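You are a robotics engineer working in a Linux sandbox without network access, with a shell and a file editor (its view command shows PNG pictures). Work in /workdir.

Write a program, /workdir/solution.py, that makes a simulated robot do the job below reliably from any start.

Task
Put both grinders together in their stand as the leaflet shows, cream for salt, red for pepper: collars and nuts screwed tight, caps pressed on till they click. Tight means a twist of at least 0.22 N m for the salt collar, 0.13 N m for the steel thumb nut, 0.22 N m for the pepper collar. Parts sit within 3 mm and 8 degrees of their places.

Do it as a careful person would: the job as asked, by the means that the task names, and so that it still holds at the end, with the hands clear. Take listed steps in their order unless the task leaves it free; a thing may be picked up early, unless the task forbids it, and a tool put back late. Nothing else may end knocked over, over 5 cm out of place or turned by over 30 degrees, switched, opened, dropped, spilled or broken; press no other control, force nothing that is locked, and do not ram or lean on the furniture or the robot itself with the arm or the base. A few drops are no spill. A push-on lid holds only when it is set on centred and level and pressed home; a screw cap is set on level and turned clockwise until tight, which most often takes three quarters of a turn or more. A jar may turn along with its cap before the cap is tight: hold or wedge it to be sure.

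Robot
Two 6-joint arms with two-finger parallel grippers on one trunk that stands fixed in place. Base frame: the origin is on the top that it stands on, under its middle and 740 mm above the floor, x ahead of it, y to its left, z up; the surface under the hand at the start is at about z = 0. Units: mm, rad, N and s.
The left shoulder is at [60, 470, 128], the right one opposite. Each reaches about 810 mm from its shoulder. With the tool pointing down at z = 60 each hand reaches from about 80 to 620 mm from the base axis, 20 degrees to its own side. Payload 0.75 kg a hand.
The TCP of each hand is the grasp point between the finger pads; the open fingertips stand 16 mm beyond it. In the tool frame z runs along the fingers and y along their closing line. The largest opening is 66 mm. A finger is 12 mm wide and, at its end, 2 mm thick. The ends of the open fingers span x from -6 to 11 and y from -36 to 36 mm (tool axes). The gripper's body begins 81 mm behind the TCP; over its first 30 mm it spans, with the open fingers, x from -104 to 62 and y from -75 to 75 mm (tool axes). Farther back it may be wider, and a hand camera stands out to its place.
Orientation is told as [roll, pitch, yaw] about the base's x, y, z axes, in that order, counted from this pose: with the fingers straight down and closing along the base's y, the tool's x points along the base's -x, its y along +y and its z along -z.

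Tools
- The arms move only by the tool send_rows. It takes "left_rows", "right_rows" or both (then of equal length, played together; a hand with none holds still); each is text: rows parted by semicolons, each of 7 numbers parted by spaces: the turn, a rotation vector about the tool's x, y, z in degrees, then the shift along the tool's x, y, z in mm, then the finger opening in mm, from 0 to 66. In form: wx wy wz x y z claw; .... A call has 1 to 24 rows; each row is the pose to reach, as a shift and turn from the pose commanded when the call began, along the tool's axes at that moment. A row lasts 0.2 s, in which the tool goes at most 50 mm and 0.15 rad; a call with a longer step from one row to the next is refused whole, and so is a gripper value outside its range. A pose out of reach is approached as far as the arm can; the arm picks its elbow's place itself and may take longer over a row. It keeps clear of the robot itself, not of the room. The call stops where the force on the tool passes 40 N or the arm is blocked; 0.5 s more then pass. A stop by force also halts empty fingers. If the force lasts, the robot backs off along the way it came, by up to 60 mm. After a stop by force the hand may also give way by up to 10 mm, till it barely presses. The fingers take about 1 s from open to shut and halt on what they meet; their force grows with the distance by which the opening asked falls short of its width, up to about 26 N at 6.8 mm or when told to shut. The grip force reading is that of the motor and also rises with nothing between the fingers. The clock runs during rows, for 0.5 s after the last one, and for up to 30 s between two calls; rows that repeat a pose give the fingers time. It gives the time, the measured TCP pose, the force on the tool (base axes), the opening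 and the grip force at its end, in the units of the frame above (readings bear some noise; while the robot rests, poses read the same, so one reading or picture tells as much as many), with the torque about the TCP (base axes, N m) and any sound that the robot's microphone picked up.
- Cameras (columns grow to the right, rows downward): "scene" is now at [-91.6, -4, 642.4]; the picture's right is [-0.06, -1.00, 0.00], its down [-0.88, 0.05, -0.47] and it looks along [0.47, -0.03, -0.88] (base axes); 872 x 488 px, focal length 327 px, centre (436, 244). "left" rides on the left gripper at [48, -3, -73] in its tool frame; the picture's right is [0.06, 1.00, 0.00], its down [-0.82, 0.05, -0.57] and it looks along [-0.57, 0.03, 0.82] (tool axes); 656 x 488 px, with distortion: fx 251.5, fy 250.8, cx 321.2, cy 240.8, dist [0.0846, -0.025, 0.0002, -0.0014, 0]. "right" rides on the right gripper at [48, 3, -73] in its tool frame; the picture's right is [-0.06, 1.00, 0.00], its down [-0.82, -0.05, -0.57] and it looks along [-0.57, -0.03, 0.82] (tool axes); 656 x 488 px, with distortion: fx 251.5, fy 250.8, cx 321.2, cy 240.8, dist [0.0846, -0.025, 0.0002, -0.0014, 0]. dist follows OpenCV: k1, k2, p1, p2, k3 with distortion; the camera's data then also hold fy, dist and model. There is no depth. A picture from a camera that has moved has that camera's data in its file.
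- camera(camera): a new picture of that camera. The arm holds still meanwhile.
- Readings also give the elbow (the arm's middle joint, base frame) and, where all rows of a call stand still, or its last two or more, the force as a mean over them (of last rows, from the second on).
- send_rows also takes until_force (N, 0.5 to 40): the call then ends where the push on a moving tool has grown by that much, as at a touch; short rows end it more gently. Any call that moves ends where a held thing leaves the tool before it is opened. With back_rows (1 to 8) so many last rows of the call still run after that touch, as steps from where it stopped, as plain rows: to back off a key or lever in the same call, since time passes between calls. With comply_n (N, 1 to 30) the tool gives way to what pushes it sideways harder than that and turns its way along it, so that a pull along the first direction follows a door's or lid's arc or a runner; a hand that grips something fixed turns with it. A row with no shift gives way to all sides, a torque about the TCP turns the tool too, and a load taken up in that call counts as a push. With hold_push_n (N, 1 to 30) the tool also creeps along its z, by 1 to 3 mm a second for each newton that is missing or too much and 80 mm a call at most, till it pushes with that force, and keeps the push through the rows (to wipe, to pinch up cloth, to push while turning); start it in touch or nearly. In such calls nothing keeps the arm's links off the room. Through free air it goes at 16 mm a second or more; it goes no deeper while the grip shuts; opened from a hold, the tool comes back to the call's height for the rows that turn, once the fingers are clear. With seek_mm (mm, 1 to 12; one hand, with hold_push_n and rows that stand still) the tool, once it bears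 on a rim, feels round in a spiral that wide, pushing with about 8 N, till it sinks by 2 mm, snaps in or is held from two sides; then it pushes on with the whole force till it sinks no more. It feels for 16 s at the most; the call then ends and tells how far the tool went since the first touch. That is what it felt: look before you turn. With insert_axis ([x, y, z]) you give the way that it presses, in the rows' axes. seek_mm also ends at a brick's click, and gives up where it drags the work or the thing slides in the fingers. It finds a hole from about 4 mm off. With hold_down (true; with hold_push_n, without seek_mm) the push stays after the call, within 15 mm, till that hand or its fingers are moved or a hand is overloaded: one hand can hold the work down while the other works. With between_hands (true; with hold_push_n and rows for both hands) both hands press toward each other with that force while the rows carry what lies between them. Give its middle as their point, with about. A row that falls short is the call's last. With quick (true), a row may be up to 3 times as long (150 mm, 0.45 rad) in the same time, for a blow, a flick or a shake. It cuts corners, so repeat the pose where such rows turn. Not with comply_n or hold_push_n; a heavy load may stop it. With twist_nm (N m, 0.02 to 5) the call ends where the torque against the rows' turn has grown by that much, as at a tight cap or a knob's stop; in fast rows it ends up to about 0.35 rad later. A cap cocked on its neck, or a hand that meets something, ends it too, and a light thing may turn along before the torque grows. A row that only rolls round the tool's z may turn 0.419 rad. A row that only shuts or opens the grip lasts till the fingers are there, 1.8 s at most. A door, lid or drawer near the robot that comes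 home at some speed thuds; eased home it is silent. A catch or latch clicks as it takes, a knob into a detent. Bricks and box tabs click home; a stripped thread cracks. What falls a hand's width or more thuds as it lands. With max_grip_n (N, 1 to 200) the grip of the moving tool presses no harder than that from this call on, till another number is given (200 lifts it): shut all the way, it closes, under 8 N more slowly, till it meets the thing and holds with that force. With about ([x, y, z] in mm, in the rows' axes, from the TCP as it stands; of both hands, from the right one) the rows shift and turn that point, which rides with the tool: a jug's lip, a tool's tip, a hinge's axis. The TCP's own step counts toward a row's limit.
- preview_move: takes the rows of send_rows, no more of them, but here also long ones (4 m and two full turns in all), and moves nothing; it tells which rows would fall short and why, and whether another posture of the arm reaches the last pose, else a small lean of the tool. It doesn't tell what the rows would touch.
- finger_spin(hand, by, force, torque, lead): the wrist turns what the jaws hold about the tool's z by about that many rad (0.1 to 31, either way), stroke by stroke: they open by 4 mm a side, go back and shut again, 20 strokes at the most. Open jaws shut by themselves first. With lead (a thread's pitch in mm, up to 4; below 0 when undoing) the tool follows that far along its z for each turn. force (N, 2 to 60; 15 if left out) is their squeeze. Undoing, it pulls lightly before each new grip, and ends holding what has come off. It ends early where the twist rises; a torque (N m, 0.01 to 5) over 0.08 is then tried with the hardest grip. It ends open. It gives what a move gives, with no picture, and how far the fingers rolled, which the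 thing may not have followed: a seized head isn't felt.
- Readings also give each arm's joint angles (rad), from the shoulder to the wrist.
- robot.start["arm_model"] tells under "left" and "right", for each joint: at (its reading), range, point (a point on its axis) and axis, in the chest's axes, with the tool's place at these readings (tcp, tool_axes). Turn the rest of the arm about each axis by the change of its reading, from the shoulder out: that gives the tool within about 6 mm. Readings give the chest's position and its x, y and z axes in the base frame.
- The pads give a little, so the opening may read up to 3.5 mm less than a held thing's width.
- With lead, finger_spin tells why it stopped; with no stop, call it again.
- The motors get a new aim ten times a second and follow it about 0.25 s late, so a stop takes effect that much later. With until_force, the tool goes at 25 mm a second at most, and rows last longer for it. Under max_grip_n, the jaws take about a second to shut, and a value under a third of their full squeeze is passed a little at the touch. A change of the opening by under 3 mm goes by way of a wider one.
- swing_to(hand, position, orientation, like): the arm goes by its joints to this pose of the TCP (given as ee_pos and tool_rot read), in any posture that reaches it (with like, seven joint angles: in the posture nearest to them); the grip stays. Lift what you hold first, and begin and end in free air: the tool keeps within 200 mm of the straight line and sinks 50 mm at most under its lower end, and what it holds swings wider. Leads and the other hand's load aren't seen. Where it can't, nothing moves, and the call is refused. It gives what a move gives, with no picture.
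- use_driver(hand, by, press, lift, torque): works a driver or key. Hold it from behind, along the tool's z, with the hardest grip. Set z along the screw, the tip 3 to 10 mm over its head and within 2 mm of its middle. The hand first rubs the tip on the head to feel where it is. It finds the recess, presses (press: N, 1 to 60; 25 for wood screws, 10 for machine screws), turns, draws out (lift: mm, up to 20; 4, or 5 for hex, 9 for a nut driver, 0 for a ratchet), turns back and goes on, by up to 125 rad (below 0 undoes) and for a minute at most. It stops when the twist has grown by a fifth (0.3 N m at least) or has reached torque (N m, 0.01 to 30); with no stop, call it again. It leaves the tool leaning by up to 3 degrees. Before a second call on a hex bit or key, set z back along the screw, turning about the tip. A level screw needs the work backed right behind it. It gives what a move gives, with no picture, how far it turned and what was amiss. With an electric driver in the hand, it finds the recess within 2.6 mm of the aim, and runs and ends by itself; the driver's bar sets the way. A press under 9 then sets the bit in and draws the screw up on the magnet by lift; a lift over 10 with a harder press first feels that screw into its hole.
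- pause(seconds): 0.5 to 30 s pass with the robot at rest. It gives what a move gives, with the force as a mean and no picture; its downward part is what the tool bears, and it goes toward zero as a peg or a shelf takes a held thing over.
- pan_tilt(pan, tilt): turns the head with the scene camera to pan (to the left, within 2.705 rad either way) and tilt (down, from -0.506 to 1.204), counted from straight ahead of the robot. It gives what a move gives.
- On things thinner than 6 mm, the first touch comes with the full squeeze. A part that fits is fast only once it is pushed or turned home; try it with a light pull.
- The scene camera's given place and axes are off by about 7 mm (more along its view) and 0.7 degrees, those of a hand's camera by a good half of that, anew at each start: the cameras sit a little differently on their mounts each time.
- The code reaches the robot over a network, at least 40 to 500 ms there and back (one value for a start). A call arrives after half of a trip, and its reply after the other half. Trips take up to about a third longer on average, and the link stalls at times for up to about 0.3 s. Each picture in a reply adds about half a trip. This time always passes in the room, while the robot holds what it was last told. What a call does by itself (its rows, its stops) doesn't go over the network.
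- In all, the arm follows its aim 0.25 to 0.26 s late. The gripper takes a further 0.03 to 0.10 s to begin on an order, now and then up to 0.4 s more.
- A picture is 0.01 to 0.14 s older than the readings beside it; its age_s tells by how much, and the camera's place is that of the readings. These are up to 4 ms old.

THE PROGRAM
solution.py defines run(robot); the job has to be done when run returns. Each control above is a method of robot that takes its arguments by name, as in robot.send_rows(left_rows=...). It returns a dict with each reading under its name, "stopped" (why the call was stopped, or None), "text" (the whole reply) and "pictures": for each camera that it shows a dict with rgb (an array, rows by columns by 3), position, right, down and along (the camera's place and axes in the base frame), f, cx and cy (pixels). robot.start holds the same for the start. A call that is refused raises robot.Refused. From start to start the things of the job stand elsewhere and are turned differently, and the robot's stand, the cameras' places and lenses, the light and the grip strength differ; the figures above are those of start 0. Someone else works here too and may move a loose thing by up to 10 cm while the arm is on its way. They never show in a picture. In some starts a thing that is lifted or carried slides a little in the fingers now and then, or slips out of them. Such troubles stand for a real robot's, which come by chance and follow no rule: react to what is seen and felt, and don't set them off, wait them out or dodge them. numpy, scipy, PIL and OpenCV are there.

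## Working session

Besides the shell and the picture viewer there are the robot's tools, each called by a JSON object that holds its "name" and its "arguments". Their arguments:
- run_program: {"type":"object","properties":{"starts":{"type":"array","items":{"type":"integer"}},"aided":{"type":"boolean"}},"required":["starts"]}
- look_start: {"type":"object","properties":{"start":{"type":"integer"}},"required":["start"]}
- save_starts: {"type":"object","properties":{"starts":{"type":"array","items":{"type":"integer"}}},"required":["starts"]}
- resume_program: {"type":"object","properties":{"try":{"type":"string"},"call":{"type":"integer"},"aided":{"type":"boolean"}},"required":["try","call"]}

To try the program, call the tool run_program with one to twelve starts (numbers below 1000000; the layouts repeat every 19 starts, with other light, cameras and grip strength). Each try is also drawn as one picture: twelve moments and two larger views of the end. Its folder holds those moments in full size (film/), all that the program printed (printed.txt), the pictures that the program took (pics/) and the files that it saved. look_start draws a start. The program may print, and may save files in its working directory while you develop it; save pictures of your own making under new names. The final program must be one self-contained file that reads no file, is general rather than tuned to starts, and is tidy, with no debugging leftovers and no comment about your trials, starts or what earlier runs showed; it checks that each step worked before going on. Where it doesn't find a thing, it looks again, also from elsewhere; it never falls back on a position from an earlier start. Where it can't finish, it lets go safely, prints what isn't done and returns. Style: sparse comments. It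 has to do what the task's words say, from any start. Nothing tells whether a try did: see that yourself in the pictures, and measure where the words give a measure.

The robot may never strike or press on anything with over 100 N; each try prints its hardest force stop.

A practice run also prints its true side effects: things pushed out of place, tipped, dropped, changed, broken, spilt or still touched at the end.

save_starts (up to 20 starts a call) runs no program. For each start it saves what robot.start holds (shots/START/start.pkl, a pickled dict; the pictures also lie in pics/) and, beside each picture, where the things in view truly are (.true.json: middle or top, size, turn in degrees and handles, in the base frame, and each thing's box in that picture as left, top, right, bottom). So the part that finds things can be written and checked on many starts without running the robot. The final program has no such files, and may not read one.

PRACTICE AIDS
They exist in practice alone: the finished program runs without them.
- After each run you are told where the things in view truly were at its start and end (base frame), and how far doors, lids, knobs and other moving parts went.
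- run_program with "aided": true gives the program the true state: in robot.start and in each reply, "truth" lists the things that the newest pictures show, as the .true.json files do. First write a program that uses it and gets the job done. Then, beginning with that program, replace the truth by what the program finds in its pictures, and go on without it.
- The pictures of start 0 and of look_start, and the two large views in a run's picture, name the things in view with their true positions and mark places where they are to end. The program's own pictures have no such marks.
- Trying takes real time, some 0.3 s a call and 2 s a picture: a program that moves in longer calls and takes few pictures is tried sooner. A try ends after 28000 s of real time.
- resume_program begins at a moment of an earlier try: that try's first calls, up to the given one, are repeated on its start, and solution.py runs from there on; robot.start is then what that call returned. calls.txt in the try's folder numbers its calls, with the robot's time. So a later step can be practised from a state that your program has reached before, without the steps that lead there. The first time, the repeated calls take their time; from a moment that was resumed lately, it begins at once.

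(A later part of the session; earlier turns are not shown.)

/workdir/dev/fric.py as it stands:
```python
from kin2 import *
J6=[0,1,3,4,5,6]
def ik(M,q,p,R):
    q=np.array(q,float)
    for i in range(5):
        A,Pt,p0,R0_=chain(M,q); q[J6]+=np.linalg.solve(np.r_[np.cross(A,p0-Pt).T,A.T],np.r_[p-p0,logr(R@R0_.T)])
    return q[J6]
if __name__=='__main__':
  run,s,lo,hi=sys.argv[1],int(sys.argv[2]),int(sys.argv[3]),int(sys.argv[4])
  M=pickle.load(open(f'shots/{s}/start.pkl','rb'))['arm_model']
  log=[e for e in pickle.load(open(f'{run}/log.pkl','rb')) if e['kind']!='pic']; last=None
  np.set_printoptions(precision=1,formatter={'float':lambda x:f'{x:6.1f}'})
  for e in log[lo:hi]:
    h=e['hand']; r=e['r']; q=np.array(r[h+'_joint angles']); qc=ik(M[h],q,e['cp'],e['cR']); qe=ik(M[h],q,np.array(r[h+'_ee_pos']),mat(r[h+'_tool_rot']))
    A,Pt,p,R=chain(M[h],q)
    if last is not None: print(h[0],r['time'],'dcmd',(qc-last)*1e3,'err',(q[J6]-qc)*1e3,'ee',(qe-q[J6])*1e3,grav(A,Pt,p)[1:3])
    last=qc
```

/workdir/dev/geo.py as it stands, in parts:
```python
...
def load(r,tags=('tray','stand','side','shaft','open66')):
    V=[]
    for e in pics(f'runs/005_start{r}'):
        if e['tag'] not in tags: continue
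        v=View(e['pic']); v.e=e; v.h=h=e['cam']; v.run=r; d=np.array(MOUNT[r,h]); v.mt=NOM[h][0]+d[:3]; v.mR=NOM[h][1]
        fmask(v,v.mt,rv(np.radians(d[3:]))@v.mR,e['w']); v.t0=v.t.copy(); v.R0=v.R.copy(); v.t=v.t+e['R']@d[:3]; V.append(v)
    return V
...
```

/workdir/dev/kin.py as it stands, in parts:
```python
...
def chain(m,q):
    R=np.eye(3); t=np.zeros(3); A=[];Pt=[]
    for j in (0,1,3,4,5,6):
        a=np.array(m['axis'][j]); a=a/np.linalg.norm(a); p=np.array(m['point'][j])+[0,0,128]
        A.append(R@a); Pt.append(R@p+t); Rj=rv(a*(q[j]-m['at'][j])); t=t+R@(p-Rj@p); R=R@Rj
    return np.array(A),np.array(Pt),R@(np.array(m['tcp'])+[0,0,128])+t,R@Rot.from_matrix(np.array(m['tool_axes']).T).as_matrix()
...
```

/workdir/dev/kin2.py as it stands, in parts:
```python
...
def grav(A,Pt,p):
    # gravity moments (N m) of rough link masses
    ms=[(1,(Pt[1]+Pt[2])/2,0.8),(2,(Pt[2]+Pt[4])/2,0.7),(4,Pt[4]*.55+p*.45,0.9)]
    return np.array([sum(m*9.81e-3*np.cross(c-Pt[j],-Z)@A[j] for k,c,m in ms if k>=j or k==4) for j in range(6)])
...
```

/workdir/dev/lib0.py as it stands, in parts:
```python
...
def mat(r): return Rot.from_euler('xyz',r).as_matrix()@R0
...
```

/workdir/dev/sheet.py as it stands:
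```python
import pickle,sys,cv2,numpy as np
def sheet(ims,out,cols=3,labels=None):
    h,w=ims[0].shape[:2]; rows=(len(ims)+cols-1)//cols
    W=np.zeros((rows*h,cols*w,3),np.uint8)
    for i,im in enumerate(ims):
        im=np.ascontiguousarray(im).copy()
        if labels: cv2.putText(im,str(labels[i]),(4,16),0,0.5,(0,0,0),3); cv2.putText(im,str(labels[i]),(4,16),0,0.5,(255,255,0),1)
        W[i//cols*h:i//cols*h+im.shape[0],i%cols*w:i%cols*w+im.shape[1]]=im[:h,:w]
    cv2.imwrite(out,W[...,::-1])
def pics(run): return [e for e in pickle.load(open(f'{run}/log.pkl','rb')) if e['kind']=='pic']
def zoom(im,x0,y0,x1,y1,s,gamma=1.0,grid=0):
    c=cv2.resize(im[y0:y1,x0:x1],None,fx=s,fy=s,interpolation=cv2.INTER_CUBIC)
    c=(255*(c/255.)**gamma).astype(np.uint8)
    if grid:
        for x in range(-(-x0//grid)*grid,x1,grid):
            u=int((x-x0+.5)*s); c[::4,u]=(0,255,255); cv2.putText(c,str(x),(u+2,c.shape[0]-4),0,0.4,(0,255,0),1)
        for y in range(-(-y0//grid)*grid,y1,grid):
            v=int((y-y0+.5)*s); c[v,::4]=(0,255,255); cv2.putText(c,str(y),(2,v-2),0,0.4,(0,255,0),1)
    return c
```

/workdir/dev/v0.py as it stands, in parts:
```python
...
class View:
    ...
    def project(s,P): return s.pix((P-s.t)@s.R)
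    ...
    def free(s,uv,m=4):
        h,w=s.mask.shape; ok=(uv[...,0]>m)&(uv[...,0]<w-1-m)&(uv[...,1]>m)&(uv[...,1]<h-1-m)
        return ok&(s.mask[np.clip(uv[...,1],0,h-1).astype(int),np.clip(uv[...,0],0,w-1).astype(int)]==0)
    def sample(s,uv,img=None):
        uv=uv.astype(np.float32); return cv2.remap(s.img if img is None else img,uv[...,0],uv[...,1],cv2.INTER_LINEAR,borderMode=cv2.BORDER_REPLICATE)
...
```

View /workdir/pics/a.png

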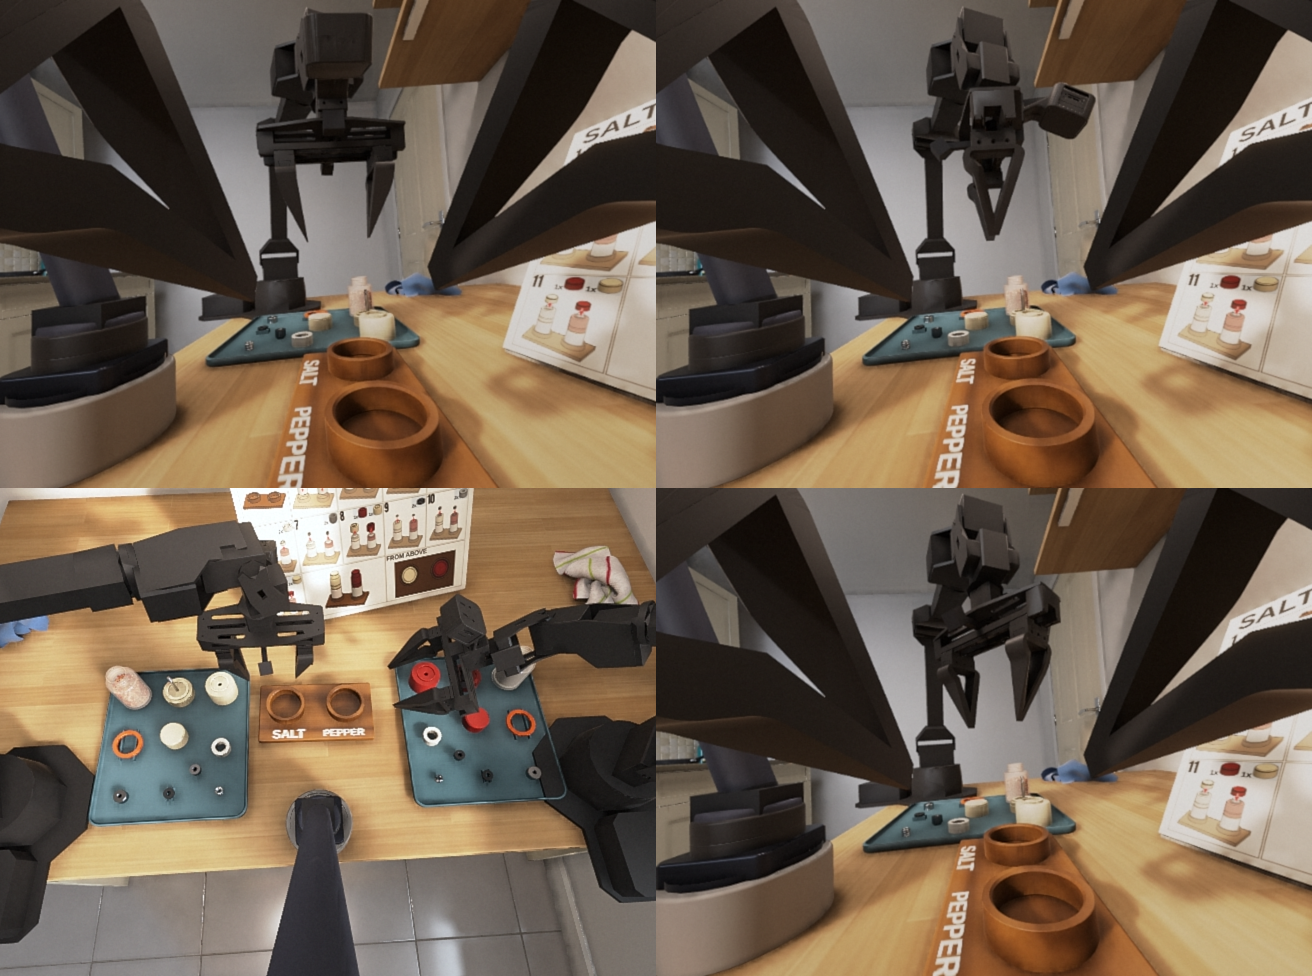

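```bash
cd /workdir; for d in runs/00[3-6]*; do echo $d $(stat -c '%y' $d/solution.py | cut -c12-19) $(stat -c '%y' $d/printed.txt | cut -c12-19) $(stat -c '%y' $d/film | cut -c12-19) $(tail -1 $d/calls.txt) $(ls $d/pics | wc -l); done; nproc; uptime; python3 dev/fric.py runs/006_start9 9 96 182 | cut -c1-108 | awk 'NR%2==0'
```

```text
runs/003_start2 07:42:53 07:43:18 07:43:28 18 23.3 s swing_to 22
runs/004_start9 08:19:49 08:22:46 08:22:59 176 211.5 s camera 28
runs/005_start1 08:24:41 08:24:42 08:29:22 191 173.6 s send_rows 160
runs/005_start17 08:24:41 08:24:42 08:29:28 191 187.6 s send_rows 160
runs/005_start9 08:24:42 08:24:42 08:30:44 191 279.5 s send_rows 160
runs/006_start9 08:49:43 08:55:40 08:55:57 191 291.6 s camera 14
2
 09:18:33 up  1:48,  0 users,  load average: 0.00, 0.00, 0.00
r 153.4 dcmd [  -0.0    1.6    2.3    0.0   -3.9   -0.0] err [  -9.6   -4.4    1.9    2.4    2.2   -9.6] ee 
r 155.9 dcmd [  -0.0    1.6    2.3    0.0   -3.9   -0.0] err [  -8.6   -2.6   -0.6    2.4    6.0   -6.6] ee 
r 158.3 dcmd [   0.0   -3.2   -4.5   -0.0    7.8    0.0] err [  -6.6    3.0    4.6    2.4   -2.9   -6.6] ee 
r 160.7 dcmd [   0.0   -3.1   -4.6   -0.0    7.7    0.0] err [  -6.6    9.2   13.8    2.4   -1.3   -4.6] ee 
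r 163.2 dcmd [   0.0   -3.0   -4.7   -0.0    7.7    0.0] err [  -4.6   15.2   14.2    2.4   -2.7   -4.6] ee 
r 165.6 dcmd [   0.0   -2.9   -4.8   -0.0    7.6    0.0] err [  -4.6   14.0   13.6    2.4    0.1   -2.6] ee 
r 168.1 dcmd [   0.0   -2.7   -4.8   -0.0    7.6    0.0] err [  -4.6   14.5   14.3    2.4   -1.1   -2.6] ee 
r 170.6 dcmd [  -0.0    2.7    4.9    0.0   -7.5   -0.0] err [  -4.6   14.5    5.3    2.4    1.9   -2.6] ee 
r 173.0 dcmd [  -0.0    2.8    4.8    0.0   -7.6   -0.0] err [  -4.6    9.0   -0.4    2.4    3.1   -2.6] ee 
r 175.5 dcmd [  -0.0    2.9    4.7    0.0   -7.6   -0.0] err [  -4.6    3.2    0.2    2.4    1.3   -4.6] ee 
r 178.0 dcmd [  -0.0    3.0    4.6    0.0   -7.7   -0.0] err [  -4.6    2.2   -0.2    2.4    2.7   -4.6] ee 
r 180.5 dcmd [  -0.0    3.2    4.6    0.0   -7.7   -0.0] err [  -4.6    1.0   -0.4    2.4    2.1   -4.6] ee 
r 183.1 dcmd [   2.5    0.0   -0.0    0.0   -0.0    2.5] err [  -6.2    1.8    4.1    2.4    0.9   -4.1] ee 
r 185.5 dcmd [   2.5    0.0   -0.0    0.0   -0.0    2.5] err [  -9.2    2.7    5.1    2.4   -0.1   -7.2] ee 
r 188.0 dcmd [   2.5    0.0   -0.0    0.0   -0.0    2.5] err [  -7.3    2.7    5.2    2.4   -0.1   -5.2] ee 
r 190.4 dcmd [   2.5    0.0   -0.0    0.0   -0.0    2.5] err [  -8.3    2.6    5.2    2.4   -0.1   -8.3] ee 
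r 192.9 dcmd [  -2.5   -0.0    0.0   -0.0    0.0   -2.5] err [  -5.3    2.6    5.2    2.4   -0.1   -5.3] ee 
r 195.3 dcmd [  -2.5   -0.0    0.0   -0.0    0.0   -2.5] err [  -0.3    4.7    7.2    2.4   -0.1   -0.2] ee 
r 197.7 dcmd [  -2.5   -0.0    0.0   -0.0    0.0   -2.5] err [   1.8    4.7    5.1    2.4   -0.1    1.8] ee 
r 200.2 dcmd [  -2.5   -0.0    0.0   -0.0    0.0   -2.5] err [   0.8    4.8    5.1    2.4   -0.1    1.9] ee 
r 202.7 dcmd [   0.0    5.2   -4.6    0.0   -0.6   -0.0] err [   0.4   -0.4    9.7    2.4    0.5    0.4] ee 
r 205.1 dcmd [   0.0    5.2   -4.6    0.0   -0.6   -0.0] err [   0.4    0.2   13.8    2.4    1.7    0.4] ee 
r 207.5 dcmd [   0.0    5.1   -4.6    0.0   -0.5   -0.0] err [   0.4   -0.1   14.1    2.4    2.7    0.4] ee 
r 210.0 dcmd [   0.0    5.1   -4.7    0.0   -0.4   -0.0] err [  -1.6   -1.3   16.4    2.4    3.6   -1.6] ee 
r 212.4 dcmd [  -0.0   -5.1    4.7   -0.0    0.4    0.0] err [  -1.6    3.7   11.4    2.4    1.6   -1.6] ee 
r 214.9 dcmd [  -0.0   -5.1    4.6   -0.0    0.5    0.0] err [  -1.6   13.9    2.1    2.4    0.7   -1.6] ee 
r 217.4 dcmd [  -0.0   -5.2    4.6   -0.0    0.5    0.0] err [  -1.6   13.2    3.8    2.4   -0.3   -1.6] ee 
r 219.9 dcmd [  -0.0   -5.2    4.6   -0.0    0.6    0.0] err [  -1.6   15.6   -2.3    2.4    0.5   -1.6] ee 
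r 223.3 dcmd [  -0.0    0.0    0.0    0.0   -0.0   -0.0] err [  -1.6   13.8    2.1    2.4   -0.1   -1.6] ee 
r 225.9 dcmd [  -0.0   29.4   47.0    0.0  -76.5   -0.0] err [  -5.3   -2.3   -2.8    2.4   11.9   -5.2] ee 
r 229.0 dcmd [ -12.6  -29.5  -47.0   -0.0   76.5  -12.6] err [   3.4   15.2   14.1    2.4   -5.6    4.4] ee 
r 232.6 dcmd [  -0.0    0.0   -0.0    0.0   -0.0   -0.0] err [  -1.6    1.8    0.1    2.4    2.9   -1.6] ee 
r 238.9 dcmd [  -0.0   29.4   47.0    0.0  -76.5   -0.0] err [  -3.3    1.7   -1.8    2.4    4.9   -1.2] ee 
r 242.1 dcmd [  21.0  -15.1  -23.4    0.0   38.5   21.0] err [  -5.3   12.8   16.6    2.4   -2.6   -3.2] ee 
r 248.6 dcmd [ -21.0   15.1   23.4   -0.0  -38.5  -21.0] err [   1.7   -4.3    2.2   -0.6    6.9   -0.2] ee 
r 255.0 dcmd [  21.0  -15.1  -23.4    0.0   38.5   21.0] err [  -0.3   14.8   16.6   -2.6   -3.6   -0.2] ee 
r 261.4 dcmd [   0.0   -0.0    0.0   -0.0    0.0   -3.0] err [   1.7    9.8    4.6   -2.6   -0.6    4.8] ee 
r 264.0 dcmd [   0.0   -0.0    0.0   -0.0    0.0   -3.0] err [   1.7    9.8    4.6   -0.6   -0.6    3.8] ee 
r 266.5 dcmd [   0.0   -0.0    0.0   -0.0    0.0   -3.0] err [   1.7    9.8    6.6   -0.6   -0.6    0.8] ee 
r 269.0 dcmd [  -0.0    0.0   -0.0    0.0   -0.0    3.0] err [  -0.3    9.8    6.6    1.4   -0.6   -2.2] ee 
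r 271.6 dcmd [  -0.0    0.0   -0.0    0.0   -0.0    3.0] err [  -0.3    7.8    6.6    1.4   -0.6   -5.2] ee 
r 274.0 dcmd [  -0.0    0.0   -0.0    0.0   -0.0    3.0] err [  -0.3    7.8    6.6    1.4   -2.6  -11.2] ee 
```

```bash
cd /workdir; cat > /tmp/a.py <<'E'
import sys; sys.path.insert(0,'dev')
from fric import *
M=pickle.load(open('shots/9/start.pkl','rb'))['arm_model']
log=[e for e in pickle.load(open('runs/006_start9/log.pkl','rb')) if e['kind']!='pic']
np.set_printoptions(formatter={'float':lambda x:f'{x:5.1f}'})
last=None
for i,e in enumerate(log[:93]):
    h=e['hand']; r=e['r']; q=np.array(r[h+'_joint angles']); p=np.array(r[h+'_ee_pos']); R=mat(r[h+'_tool_rot'])
    rad=np.array([130,-430,0.]); rad/=np.linalg.norm(rad); B=np.array([rad,np.cross(Z,rad),Z])
    qc=ik(M[h],q,e['cp'],e['cR']); qe=ik(M[h],q,p,R)
    if i>1 and (i<32 or i>47): print(i,B@(e['cp']-[190,40,200]),B@(p-e['cp']),(qe-qc)*1e3,np.array(r[h+'_ft_force']))
E
python3 /tmp/a.py
```

```text
2 [  0.0   0.0   0.0] [ -1.7   0.5  -8.3] [ -1.1   6.2  18.5  -0.1  -7.7   4.8] [ -0.2   3.6  -1.5]
3 [  0.0   0.0 -20.0] [ -0.9   0.3  -3.3] [ -1.2   5.8   2.4   1.3   3.2   1.7] [ -0.4  -0.5   0.0]
4 [  0.0   0.0 -20.0] [ -1.3   0.3  -4.4] [ -0.6   5.5   6.5  -0.1   0.8   2.4] [  1.4  -0.4   0.6]
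5 [  0.0   0.0 -20.0] [ -1.4   0.3  -4.9] [ -1.0   5.8   7.7   0.6  -0.1   2.0] [  0.5  -0.7   0.1]
6 [  0.0   0.0 -20.0] [ -1.4   0.4  -5.5] [ -0.6   6.7   8.3  -0.8  -0.2   2.4] [ -0.8   0.4  -0.2]
7 [  0.0   0.0 -21.0] [ -1.1   0.4  -4.7] [ -1.3   6.7   5.7   0.6   1.1   1.7] [  0.9  -1.4   1.0]
8 [  0.0   0.0 -22.0] [ -0.8   0.4  -4.3] [ -0.8   7.2   3.6  -0.1   1.9   2.2] [  1.0  -2.6   1.5]
9 [  0.0   0.0 -23.0] [ -0.6   0.3  -4.2] [ -1.0   6.4   4.5   0.6  -0.3   2.0] [  0.0  -0.6   1.5]
10 [  0.0   0.0 -24.0] [ -0.7   0.3  -3.5] [ -0.4   6.9   1.4  -0.8   3.7   2.6] [  0.0  -0.6   0.5]
11 [  0.0   0.0 -25.0] [ -0.4   0.2  -3.0] [ -0.5   6.3   0.6  -0.1   3.0   2.5] [  1.0  -1.0   1.4]
12 [  0.0   0.0 -23.0] [ -0.5   0.3  -5.3] [ -0.6   6.5   8.0  -0.1  -4.6   2.4] [ -0.5   0.7   0.0]
13 [  0.0   0.0 -21.0] [ -1.8   0.2  -7.4] [ -1.1   8.5  12.1   1.3  -2.2  -0.3] [ -0.5   1.4  -1.1]
14 [  0.0   0.0 -19.0] [ -2.3   0.2  -9.3] [ -0.9   9.3  17.3   1.2  -5.3  -0.1] [ -0.7   2.3  -1.2]
15 [  0.0   0.0 -17.0] [ -2.2   0.0  -9.0] [ -0.0   8.2  17.8  -0.1  -6.2   0.9] [ -0.5   2.3  -1.5]
16 [  0.0   0.0 -15.0] [ -1.8   0.0  -8.1] [  0.0   9.3  13.1  -0.1  -2.7   0.9] [ -1.2   2.5  -0.6]
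17 [  0.0   0.0 -13.0] [ -2.0  -0.1  -8.8] [  0.3  10.5  13.8  -0.2  -1.6   1.2] [ -2.3   1.8  -0.6]
18 [  0.0   0.0 -11.0] [ -1.9  -0.1  -9.3] [  0.4  10.7  15.1  -0.2  -3.2   1.3] [ -0.7   1.5  -1.2]
19 [  0.0   0.0  -9.0] [ -2.1   0.0  -9.8] [ -0.2  11.6  15.5   0.5  -2.3   0.6] [ -0.1   2.0  -2.1]
20 [  0.0   0.0  -7.0] [ -2.2   0.0  -9.9] [ -0.3  11.0  16.6   0.5  -2.9   0.5] [ -1.2   3.0  -1.2]
21 [  0.0   0.0  -5.0] [ -2.0  -0.0  -9.7] [ -0.2  11.5  15.2   0.5  -2.0   0.7] [  0.0   1.9  -0.9]
22 [  0.0   0.0  -7.0] [ -1.5   0.0  -7.6] [  0.0  11.9   7.6  -0.2   3.1   0.9] [  0.2  -0.4   1.0]
23 [  0.0   0.0  -9.0] [ -0.5   0.0  -5.7] [  0.3  10.6   3.1  -0.8   2.5   1.2] [  1.5  -0.4   1.2]
24 [  0.0   0.0 -11.0] [  0.1   0.3  -4.9] [ -0.3  10.7   0.3  -0.8   2.4   0.7] [  1.0  -1.0   0.9]
25 [  0.0   0.0 -13.0] [ -0.5   0.1  -5.5] [ -0.6   9.9   3.6   0.6   1.4   0.3] [  0.3  -2.2   0.2]
26 [  0.0   0.0 -15.0] [  0.0   0.1  -4.4] [  0.1  10.6  -1.2  -0.8   4.0   1.1] [  0.5  -0.4   0.8]
27 [  0.0   0.0 -17.0] [  0.4   0.1  -3.9] [ -0.1  11.6  -4.3  -0.1   5.5   0.8] [  0.0  -0.2   1.1]
28 [  0.0   0.0 -19.0] [ -0.1  -0.2  -5.0] [  0.5  10.0   1.7  -0.1   1.0   1.4] [  1.5  -1.6   1.1]
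29 [  0.0   0.0 -21.0] [  0.1  -0.0  -4.3] [  0.7   9.5   0.1  -1.5   1.7   1.8] [  0.5  -0.3   0.0]
30 [  0.0   0.0 -23.0] [ -0.3  -0.0  -4.0] [  0.1   9.0  -0.1  -0.1   3.9   1.0] [  0.4  -0.3   1.2]
31 [  0.0   0.0 -25.0] [ -0.6   0.3  -4.5] [ -0.3   8.5   2.2  -0.8   2.6   0.7] [  1.0  -0.9   0.5]
48 [  1.5   0.0 -25.0] [ -2.2   1.5  -6.6] [ -2.9   5.5  13.8  -0.9  -3.1  -1.9] [ -0.8   3.6  -0.3]
49 [  3.0   0.0 -25.0] [ -2.7   1.6  -7.1] [ -3.7   4.8  16.6   0.5  -3.7  -4.9] [ -1.7   3.0  -1.3]
50 [  4.5   0.0 -25.0] [ -3.2   1.1  -6.7] [ -2.6   2.8  18.3   0.5  -3.4  -3.7] [ -0.9   3.1  -0.7]
51 [  6.0   0.0 -25.0] [ -2.5   1.0  -7.2] [ -2.5   5.3  16.0   0.5  -3.7  -3.6] [ -0.9   2.6  -1.2]
52 [  7.5   0.0 -25.0] [ -2.0   1.2  -7.3] [ -2.8   7.2  13.4   0.5  -3.0  -3.9] [ -1.2   3.1  -1.3]
53 [  9.0   0.0 -25.0] [ -1.7   1.0  -7.0] [ -2.5   8.4  10.7   0.5  -1.3  -3.6] [ -0.7   3.8  -1.4]
54 [ 10.5   0.0 -25.0] [ -2.3   1.2  -6.7] [ -2.2   4.9  14.9  -0.9  -3.6  -3.2] [ -2.1   3.5  -1.3]
55 [ 12.0   0.0 -25.0] [ -1.9   1.0  -6.4] [ -1.8   6.4  11.6  -0.9  -1.7  -2.8] [ -0.8   2.7   0.1]
56 [ 10.5   0.0 -25.0] [ -0.2   1.1  -6.3] [ -1.9  12.8   1.4  -0.9   2.0  -2.9] [ -0.4   0.6   0.3]
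57 [  9.0   0.0 -25.0] [  0.8   1.0  -7.2] [ -1.8  18.7  -4.6  -0.9   5.0  -2.8] [  0.2  -2.3   0.3]
58 [  7.5   0.0 -25.0] [  0.7   1.0 -10.2] [ -1.7  23.4  -1.6  -1.0   3.0  -2.8] [  1.0  -3.3   1.1]
59 [  6.0   0.0 -25.0] [  1.0   0.9 -13.1] [ -1.9  28.7   0.0  -0.3   0.9  -3.1] [  0.7  -2.1   0.5]
60 [  4.5   0.0 -25.0] [  1.2   1.1 -13.6] [ -2.0  32.2  -3.4  -1.1   4.5  -3.2] [  1.7  -3.4   0.6]
61 [  3.0   0.0 -25.0] [  1.1   0.8 -14.5] [ -1.7  32.9  -1.3  -0.4   2.3  -3.0] [  0.9  -3.9   0.2]
62 [  1.5   0.0 -25.0] [  0.3   0.8 -14.0] [ -1.3  31.3  -0.3  -1.1   5.1  -2.5] [  1.7  -3.6   0.3]
63 [  0.0   0.0 -25.0] [  0.6   1.0 -14.5] [ -2.3  31.5   1.1   0.3   2.0  -3.6] [  1.8  -3.7   0.2]
64 [  0.0   0.0 -25.0] [  0.4   0.8 -14.3] [ -2.0  30.6   1.9   0.3   2.2  -3.3] [  0.5  -3.7   1.0]
65 [  0.0   3.0  -5.0] [ -1.2  -2.0 -18.9] [  4.7  28.9  19.9  -0.6  -6.4   1.3] [ -0.4  -0.7  -1.6]
66 [  0.0   3.0 -25.0] [ -0.3  -1.8 -12.8] [  4.1  26.3   3.4  -0.5   2.8   0.9] [  1.4  -4.0   0.4]
67 [  0.0   3.0 -25.0] [ -0.5  -1.7 -13.2] [  4.0  25.4   6.1  -0.5   1.0   0.7] [  1.3  -3.0   0.0]
68 [  0.0   0.0  -5.0] [ -1.2   1.4 -17.7] [ -3.0  26.4  19.7  -0.5  -6.5  -4.3] [  0.2   0.1  -1.5]
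69 [  0.0   0.0 -25.0] [  0.2   1.3 -11.1] [ -2.8  23.2   2.2  -0.3   1.4  -2.9] [  0.7  -4.1   0.1]
70 [  0.0   0.0 -25.0] [  0.1   1.2 -11.2] [ -2.6  22.8   3.2  -0.3   0.8  -2.8] [  1.3  -3.2   1.4]
71 [  0.0   3.0  -5.0] [ -1.9  -1.6 -18.5] [  4.4  25.2  24.2  -2.0  -8.4   1.1] [ -0.2  -0.2  -1.1]
72 [  0.0   3.0 -25.0] [  0.4  -0.5  -8.7] [  1.9  21.3  -2.9  -1.8   5.6   0.9] [  0.8  -2.1   0.9]
73 [  0.0   3.0 -25.0] [  0.2  -0.5  -8.9] [  1.8  20.7  -1.3  -1.8   4.6   0.8] [  0.2  -2.4   1.3]
74 [  0.0   8.0 -15.0] [ -1.8  -1.0 -15.7] [  2.5  21.1  20.9  -0.8  -8.1   1.2] [  0.0   1.2  -1.7]
75 [  0.0   8.0 -15.0] [  0.2   0.1  -9.9] [ -1.2  19.9   3.2   2.1   1.0  -2.4] [  0.8  -2.5   0.7]
76 [  0.0   3.0 -25.0] [  0.3   2.1  -7.6] [ -5.2  18.5  -2.4   1.0   5.1  -6.3] [  1.4  -1.6   0.4]
77 [  0.0   3.0 -25.0] [ -1.4   0.3 -11.1] [ -1.9  17.6  10.8   2.4  -1.5  -1.2] [ -0.6   0.3  -1.5]
78 [  0.0   8.0 -15.0] [ -2.8  -0.9 -15.4] [  1.3  20.3  21.2   1.2  -4.0   1.9] [ -0.5   1.4  -1.9]
79 [  0.0   8.0 -15.0] [ -0.7   0.5 -12.1] [ -0.1  18.3  13.0  -2.1  -5.9  -1.2] [ -0.1   0.8  -2.4]
80 [  0.0   8.0 -15.0] [ -0.6   0.4 -11.9] [ -0.0  18.6  11.9  -2.1  -5.1  -4.1] [  0.0  -0.8   0.0]
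81 [  0.0   8.0 -15.0] [ -0.6   0.3 -11.7] [  0.4  19.0  10.7  -2.7  -3.5  -1.6] [  0.7  -0.3  -1.5]
82 [  0.0   8.0 -15.0] [ -0.7   0.4 -11.6] [ -0.3  16.6  13.9  -1.2  -7.2  -5.4] [ -0.2  -0.7   0.2]
83 [  0.0   8.0 -15.0] [ -0.7   0.4 -11.5] [ -0.3  16.5  13.6  -1.2  -6.9  -8.4] [  1.2  -0.5  -0.1]
84 [  0.0   8.0 -15.0] [ -0.7   0.4 -11.3] [ -0.0  17.0  12.3  -1.8  -5.3  -4.1] [  0.6  -0.4  -0.6]
85 [  0.0   8.0 -15.0] [ -0.7   0.4 -11.1] [ -0.0  17.0  11.7  -1.8  -4.6  -7.1] [ -0.1   0.1  -0.5]
86 [  0.0   8.0 -15.0] [ -0.8   0.5 -10.8] [ -0.3  16.7  11.1  -1.8  -3.8  -4.4] [  1.6  -1.1  -0.1]
87 [  0.0   8.0 -15.0] [ -0.8   0.4 -10.7] [ -0.1  16.5  11.0  -1.8  -3.5  -1.2] [  0.6  -0.9  -0.5]
88 [  0.0   8.0 -15.0] [ -0.8   0.4 -10.6] [ -0.1  16.5  10.7  -1.8  -3.2   1.8] [ -0.4  -1.5  -0.3]
89 [  0.0   8.0 -15.0] [ -2.1   0.3 -10.3] [ -0.4  15.9  10.8  -0.6   3.0  -0.6] [ -0.5   0.7  -2.0]
90 [  0.0   8.0 -15.0] [ -2.0   0.2 -10.1] [ -0.3  16.2   9.7  -0.6   3.9   2.5] [  1.1  -1.2   0.5]
91 [  0.0   8.0 -15.0] [ -1.9   0.3 -10.0] [  0.2  15.5  10.2  -2.1   2.5   1.1] [ -0.5   1.0   0.3]
92 [247.8 -148.0 -70.0] [  2.6   1.6   1.5] [-13.9  -6.6   0.2   3.0   6.3 -10.9] [  0.4   0.5   0.5]
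```

```bash
cd /workdir; cat > /tmp/a.py <<'E'
import sys; sys.path.insert(0,'dev')
from geo import *
import colorsys
V=[v for r in (9,1,17) for v in load(r)]
poses,SH1,B=pickle.load(open('dev/poses2.pkl','rb'))
for k in SH1: print(k,np.round(SH1[k]['c'],1).tolist(),np.round(SH1[k]['s'],1).tolist())
for v,(t,R,q) in zip(V,poses): v.t,v.R,v.q=t,R,q
top=dict(jar=(21,55),collar=(22.5,16.2),head=(21,30.4),seal=(21,3.5),cap=(12,22.3),ring=(12,12.6),cone=(6,13.4),nut=(7,10.2),washer=(6.3,3.9),spring=(4.9,9.6),well=(30,30),tray=(24,0))
def hsv(c): h,s,v=colorsys.rgb_to_hsv(*(c/255)); return f'{h*360:3.0f}/{s*100:2.0f}/{v*255:3.0f}'
print(' '*8,*[f'{k:>10}' for k in top])
for r in (9,1,17):
  for h in ('left','right'):
    out=[]
    for k,(rad,z) in top.items():
        S=[]
        for v in V:
            if v.run!=r or v.h!=h or v.q<.7: continue
            for kk,pos in B[r]:
                if kk==(k if k!='tray' else 'cone') and (pos[1]>-20)==(h=='left'):
                    a=np.arange(12)*.52; uv=v.project(pos+np.c_[rad*np.cos(a),rad*np.sin(a),z+0*a]); ok=v.free(uv)&(np.linalg.norm(pos-v.t)<330)
                    S+=list(v.sample(uv[None])[0][ok])
        out.append(hsv(np.median(S,0)))
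    print(f'{r:2} {h:5}',*out)
ims=[]
for s in range(19):
    d=pickle.load(open(f'shots/{s}/start.pkl','rb'))
    for h in ('left','right'): ims.append(cv2.resize(d['pictures'][h]['rgb'][:260],None,fx=.5,fy=.5,interpolation=cv2.INTER_AREA))
sheet(ims,'pics/a.png',6)
E
python3 /tmp/a.py
```

```text
jar [[26.1, 0.9], [26.0, 59.5], [16.8, 77.6], [15.6, 78.9]] [[26.0, 2.0, 59.0], [16.8, 63.0, 77.0]]
collar [[25.3, -0.1], [25.5, 16.2], [20.5, 20.6], [16.3, 20.2], [2.1, 60.6]] [[25.3, 1.0, 15.0], [2.8, 25.0, 60.0]]
head [[25.4, -0.2], [24.7, 30.4], [16.3, 33.9], [14.2, 34.0], [3.2, 29.7]] [[25.4, 2.0, 29.0]]
seal [[24.5, 3.5], [24.5, 3.5], [18.1, 3.1], [18.8, -0.4]] []
cap [[20.4, -0.0], [20.5, 19.7], [20.5, 19.7]] [[20.5, 2.0, 19.0]]
ring [[14.9, 0.1], [15.1, 12.6], [9.1, 11.9]] [[15.0, 2.0, 12.0]]
cone [[8.6, 13.4], [3.9, 13.0]] [[8.6, 7.0, 13.0]]
nut [[10.6, 0.7], [10.5, 10.1], [3.1, 10.2]] [[10.2, 2.0, 10.0]]
washer [[8.9, 3.8], [8.9, 3.9], [3.7, 3.7]] []
spring [[5.6, 1.3], [4.3, 9.5], [4.3, 9.5]] [[5.9, 2.0, 9.0]]
well [[32.9, 12.0], [32.8, 29.4], [26.9, 27.9], [26.9, 12.6]] [[32.7, 14.0, 29.0]]
                jar     collar       head       seal        cap       ring       cone        nut     washer     spring       well       tray
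 9 left   27/26/211  37/30/193  40/16/224  25/72/227  39/14/225  28/ 7/226   7/ 8/145  20/12/118  13/ 9/ 78  17/ 5/130  24/60/164 191/17/118
 9 right  28/23/162   4/70/109   5/75/184  18/83/183   4/75/177  33/ 5/217  17/11/115 252/ 2/ 95  22/ 8/ 55  38/ 7/111  24/63/161 186/18/115
 1 left   18/33/193  31/31/188  38/28/217  16/82/210  39/24/230  28/11/234 349/ 6/148 357/ 7/110   9/ 9/ 63   6/ 3/111  22/58/128 196/17/100
 1 right  27/24/132   3/70/118   3/73/170  16/84/194   3/75/171  28/ 9/237   4/ 8/ 94  18/13/ 64   6/ 9/ 47  24/ 7/ 88  23/60/139 191/21/106
17 left   13/18/142  44/15/176  50/12/199  18/77/189  53/ 8/205 201/ 2/217 218/ 8/138 213/ 6/119 218/12/ 64 210/14/131  23/43/ 93 203/35/111
17 right  43/ 6/101 360/57/ 85   2/62/118  18/80/164   1/66/111 143/ 2/187 211/10/ 83 216/13/ 88 202/13/ 45 208/13/104  26/47/ 99 199/36/ 86
```

View /workdir/pics/a.png

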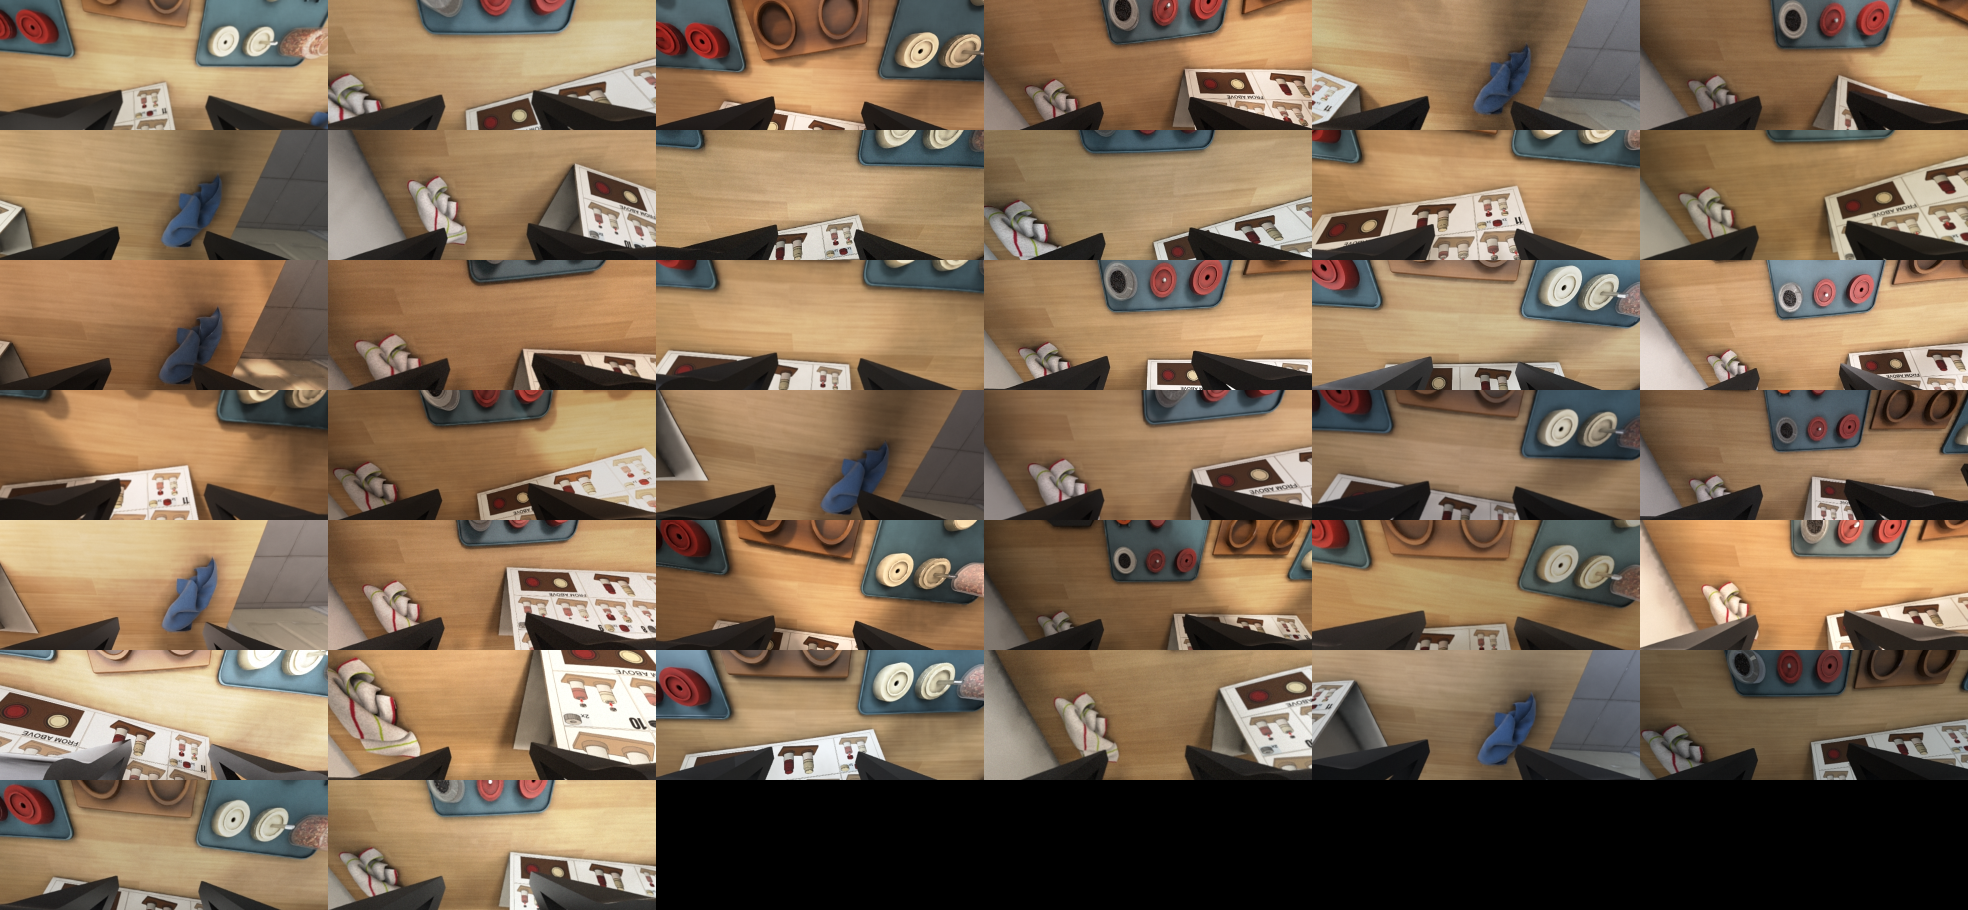

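```bash
cd /workdir; cat > /tmp/a.py <<'E'
import sys; sys.path.insert(0,'dev')
from fric import *
for run,s in (('006_start9',9),('005_start9',9),('005_start1',1),('005_start17',17)):
  M=pickle.load(open(f'shots/{s}/start.pkl','rb'))['arm_model']
  log=[e for e in pickle.load(open(f'runs/{run}/log.pkl','rb')) if e['kind']!='pic']
  for h in ('left','right'):
    D=[];last=None
    for e in log:
        if e['hand']!=h: continue
        r=e['r']; q=np.array(r[h+'_joint angles']); p=np.array(r[h+'_ee_pos']); R=mat(r[h+'_tool_rot'])
        qc=ik(M[h],q,e['cp'],e['cR']); qe=ik(M[h],q,p,R); A,Pt,_,_=chain(M[h],q)
        J=np.r_[np.cross(A,p-Pt).T/1e3,A.T]; tau=J.T@np.r_[r[h+'_ft_force'],r[h+'_torque']]
        if last is not None and abs(qe-qc).max()<.06: D.append((qe-qc,tau,grav(A,Pt,p),qc-last))
        last=qc
    E,T,G,dq=map(np.array,zip(*D)); out=[]
    for j in range(6):
        X=np.c_[E[:,j],G[:,j],np.ones(len(E))]; x=np.linalg.lstsq(X,T[:,j],rcond=None)[0]
        m=abs(dq[:,j])>.02
        if m.sum()<5: m[:]=True
        X2=np.c_[G[:,j],np.sign(dq[:,j]),np.ones(len(E))][m]; y=np.linalg.lstsq(X2,E[m,j]*1e3,rcond=None)[0]
        out.append(f'K{x[0]:4.0f} g{y[0]:4.1f} b{-y[1]:4.1f} o{y[2]:4.1f} s{np.std(X2@y-E[m,j]*1e3):3.1f}')
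    print(run[2:],h[0],' |'.join(out))
print(G.min(0),G.max(0))
E
python3 /tmp/a.py
```

```text
6_start9 l K   4 g 0.0 b 1.0 o-0.3 s2.0 |K   7 g16.7 b 3.4 o-96.8 s6.8 |K  72 g-10.5 b10.3 o48.9 s2.2 |K  14 g-51.0 b-0.0 o-0.3 s1.0 |K -62 g17.3 b 5.1 o-1.3 s1.5 |K   1 g-326.0 b 1.5 o-0.9 s2.7
6_start9 r K   1 g 0.0 b 5.1 o-0.5 s4.7 |K  15 g 7.9 b 8.7 o-14.7 s2.3 |K  54 g10.3 b 7.9 o-27.1 s2.3 |K   9 g-13.5 b-0.1 o 1.9 s1.4 |K  20 g-3.1 b 5.3 o 1.8 s2.0 |K   0 g-21996.3 b-3.0 o-2.2 s3.9
5_start9 l K   4 g 0.0 b 3.8 o-0.4 s3.1 |K   1 g 2.6 b10.6 o-0.5 s4.3 |K  51 g 1.2 b10.0 o 5.6 s4.4 |K   3 g10.2 b 3.6 o 0.3 s2.6 |K -20 g 8.7 b 4.0 o-1.5 s4.4 |K  -0 g-3361.2 b 5.6 o-0.8 s4.4
5_start9 r K   3 g 0.0 b 2.3 o-0.4 s4.5 |K  -2 g 2.4 b10.4 o-0.4 s4.5 |K  44 g 2.5 b 9.0 o-1.4 s5.3 |K  11 g17.7 b 3.6 o 0.9 s3.6 |K  -8 g 3.4 b 4.8 o 0.5 s4.6 |K   0 g5300.2 b 4.3 o-0.8 s5.0
5_start1 l K   1 g 0.0 b 2.4 o-0.4 s2.4 |K   5 g 3.1 b 9.9 o-3.5 s3.3 |K  55 g 1.7 b 9.9 o 2.6 s3.9 |K  -1 g 5.1 b 3.5 o 0.3 s3.0 |K  -9 g-3.4 b 4.1 o 0.2 s3.3 |K   0 g9459.1 b 5.2 o-0.2 s3.7
5_start1 r K   7 g 0.0 b 1.9 o 1.1 s2.5 |K   1 g 2.5 b10.5 o 0.3 s4.0 |K  64 g 0.8 b 8.9 o 4.4 s3.5 |K   3 g15.7 b 3.3 o-0.1 s2.9 |K -19 g 1.3 b 5.3 o 0.7 s3.4 |K  -1 g4580.0 b 4.5 o 0.6 s3.5
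5_start17 l K   3 g 0.0 b 2.4 o 0.0 s2.3 |K   2 g 2.2 b10.0 o 1.1 s3.0 |K  67 g 3.4 b 9.7 o-3.3 s3.3 |K  -2 g 6.7 b 3.7 o 0.4 s3.3 |K  -9 g-6.0 b 5.4 o-0.9 s4.3 |K   1 g652.2 b 4.2 o-0.4 s2.9
5_start17 r K -17 g 0.0 b 2.5 o-1.3 s2.7 |K   3 g 2.9 b10.3 o-3.2 s4.0 |K  60 g 5.6 b 7.7 o-12.2 s3.9 |K   3 g20.0 b 3.3 o 0.9 s3.7 |K -11 g 0.4 b 5.3 o 1.3 s5.2 |K  -0 g2031.8 b 5.3 o-1.6 s4.8
[ 0.    0.83  2.81 -0.19 -0.26 -0.  ] [0.   8.16 3.73 0.38 0.26 0.  ]
```

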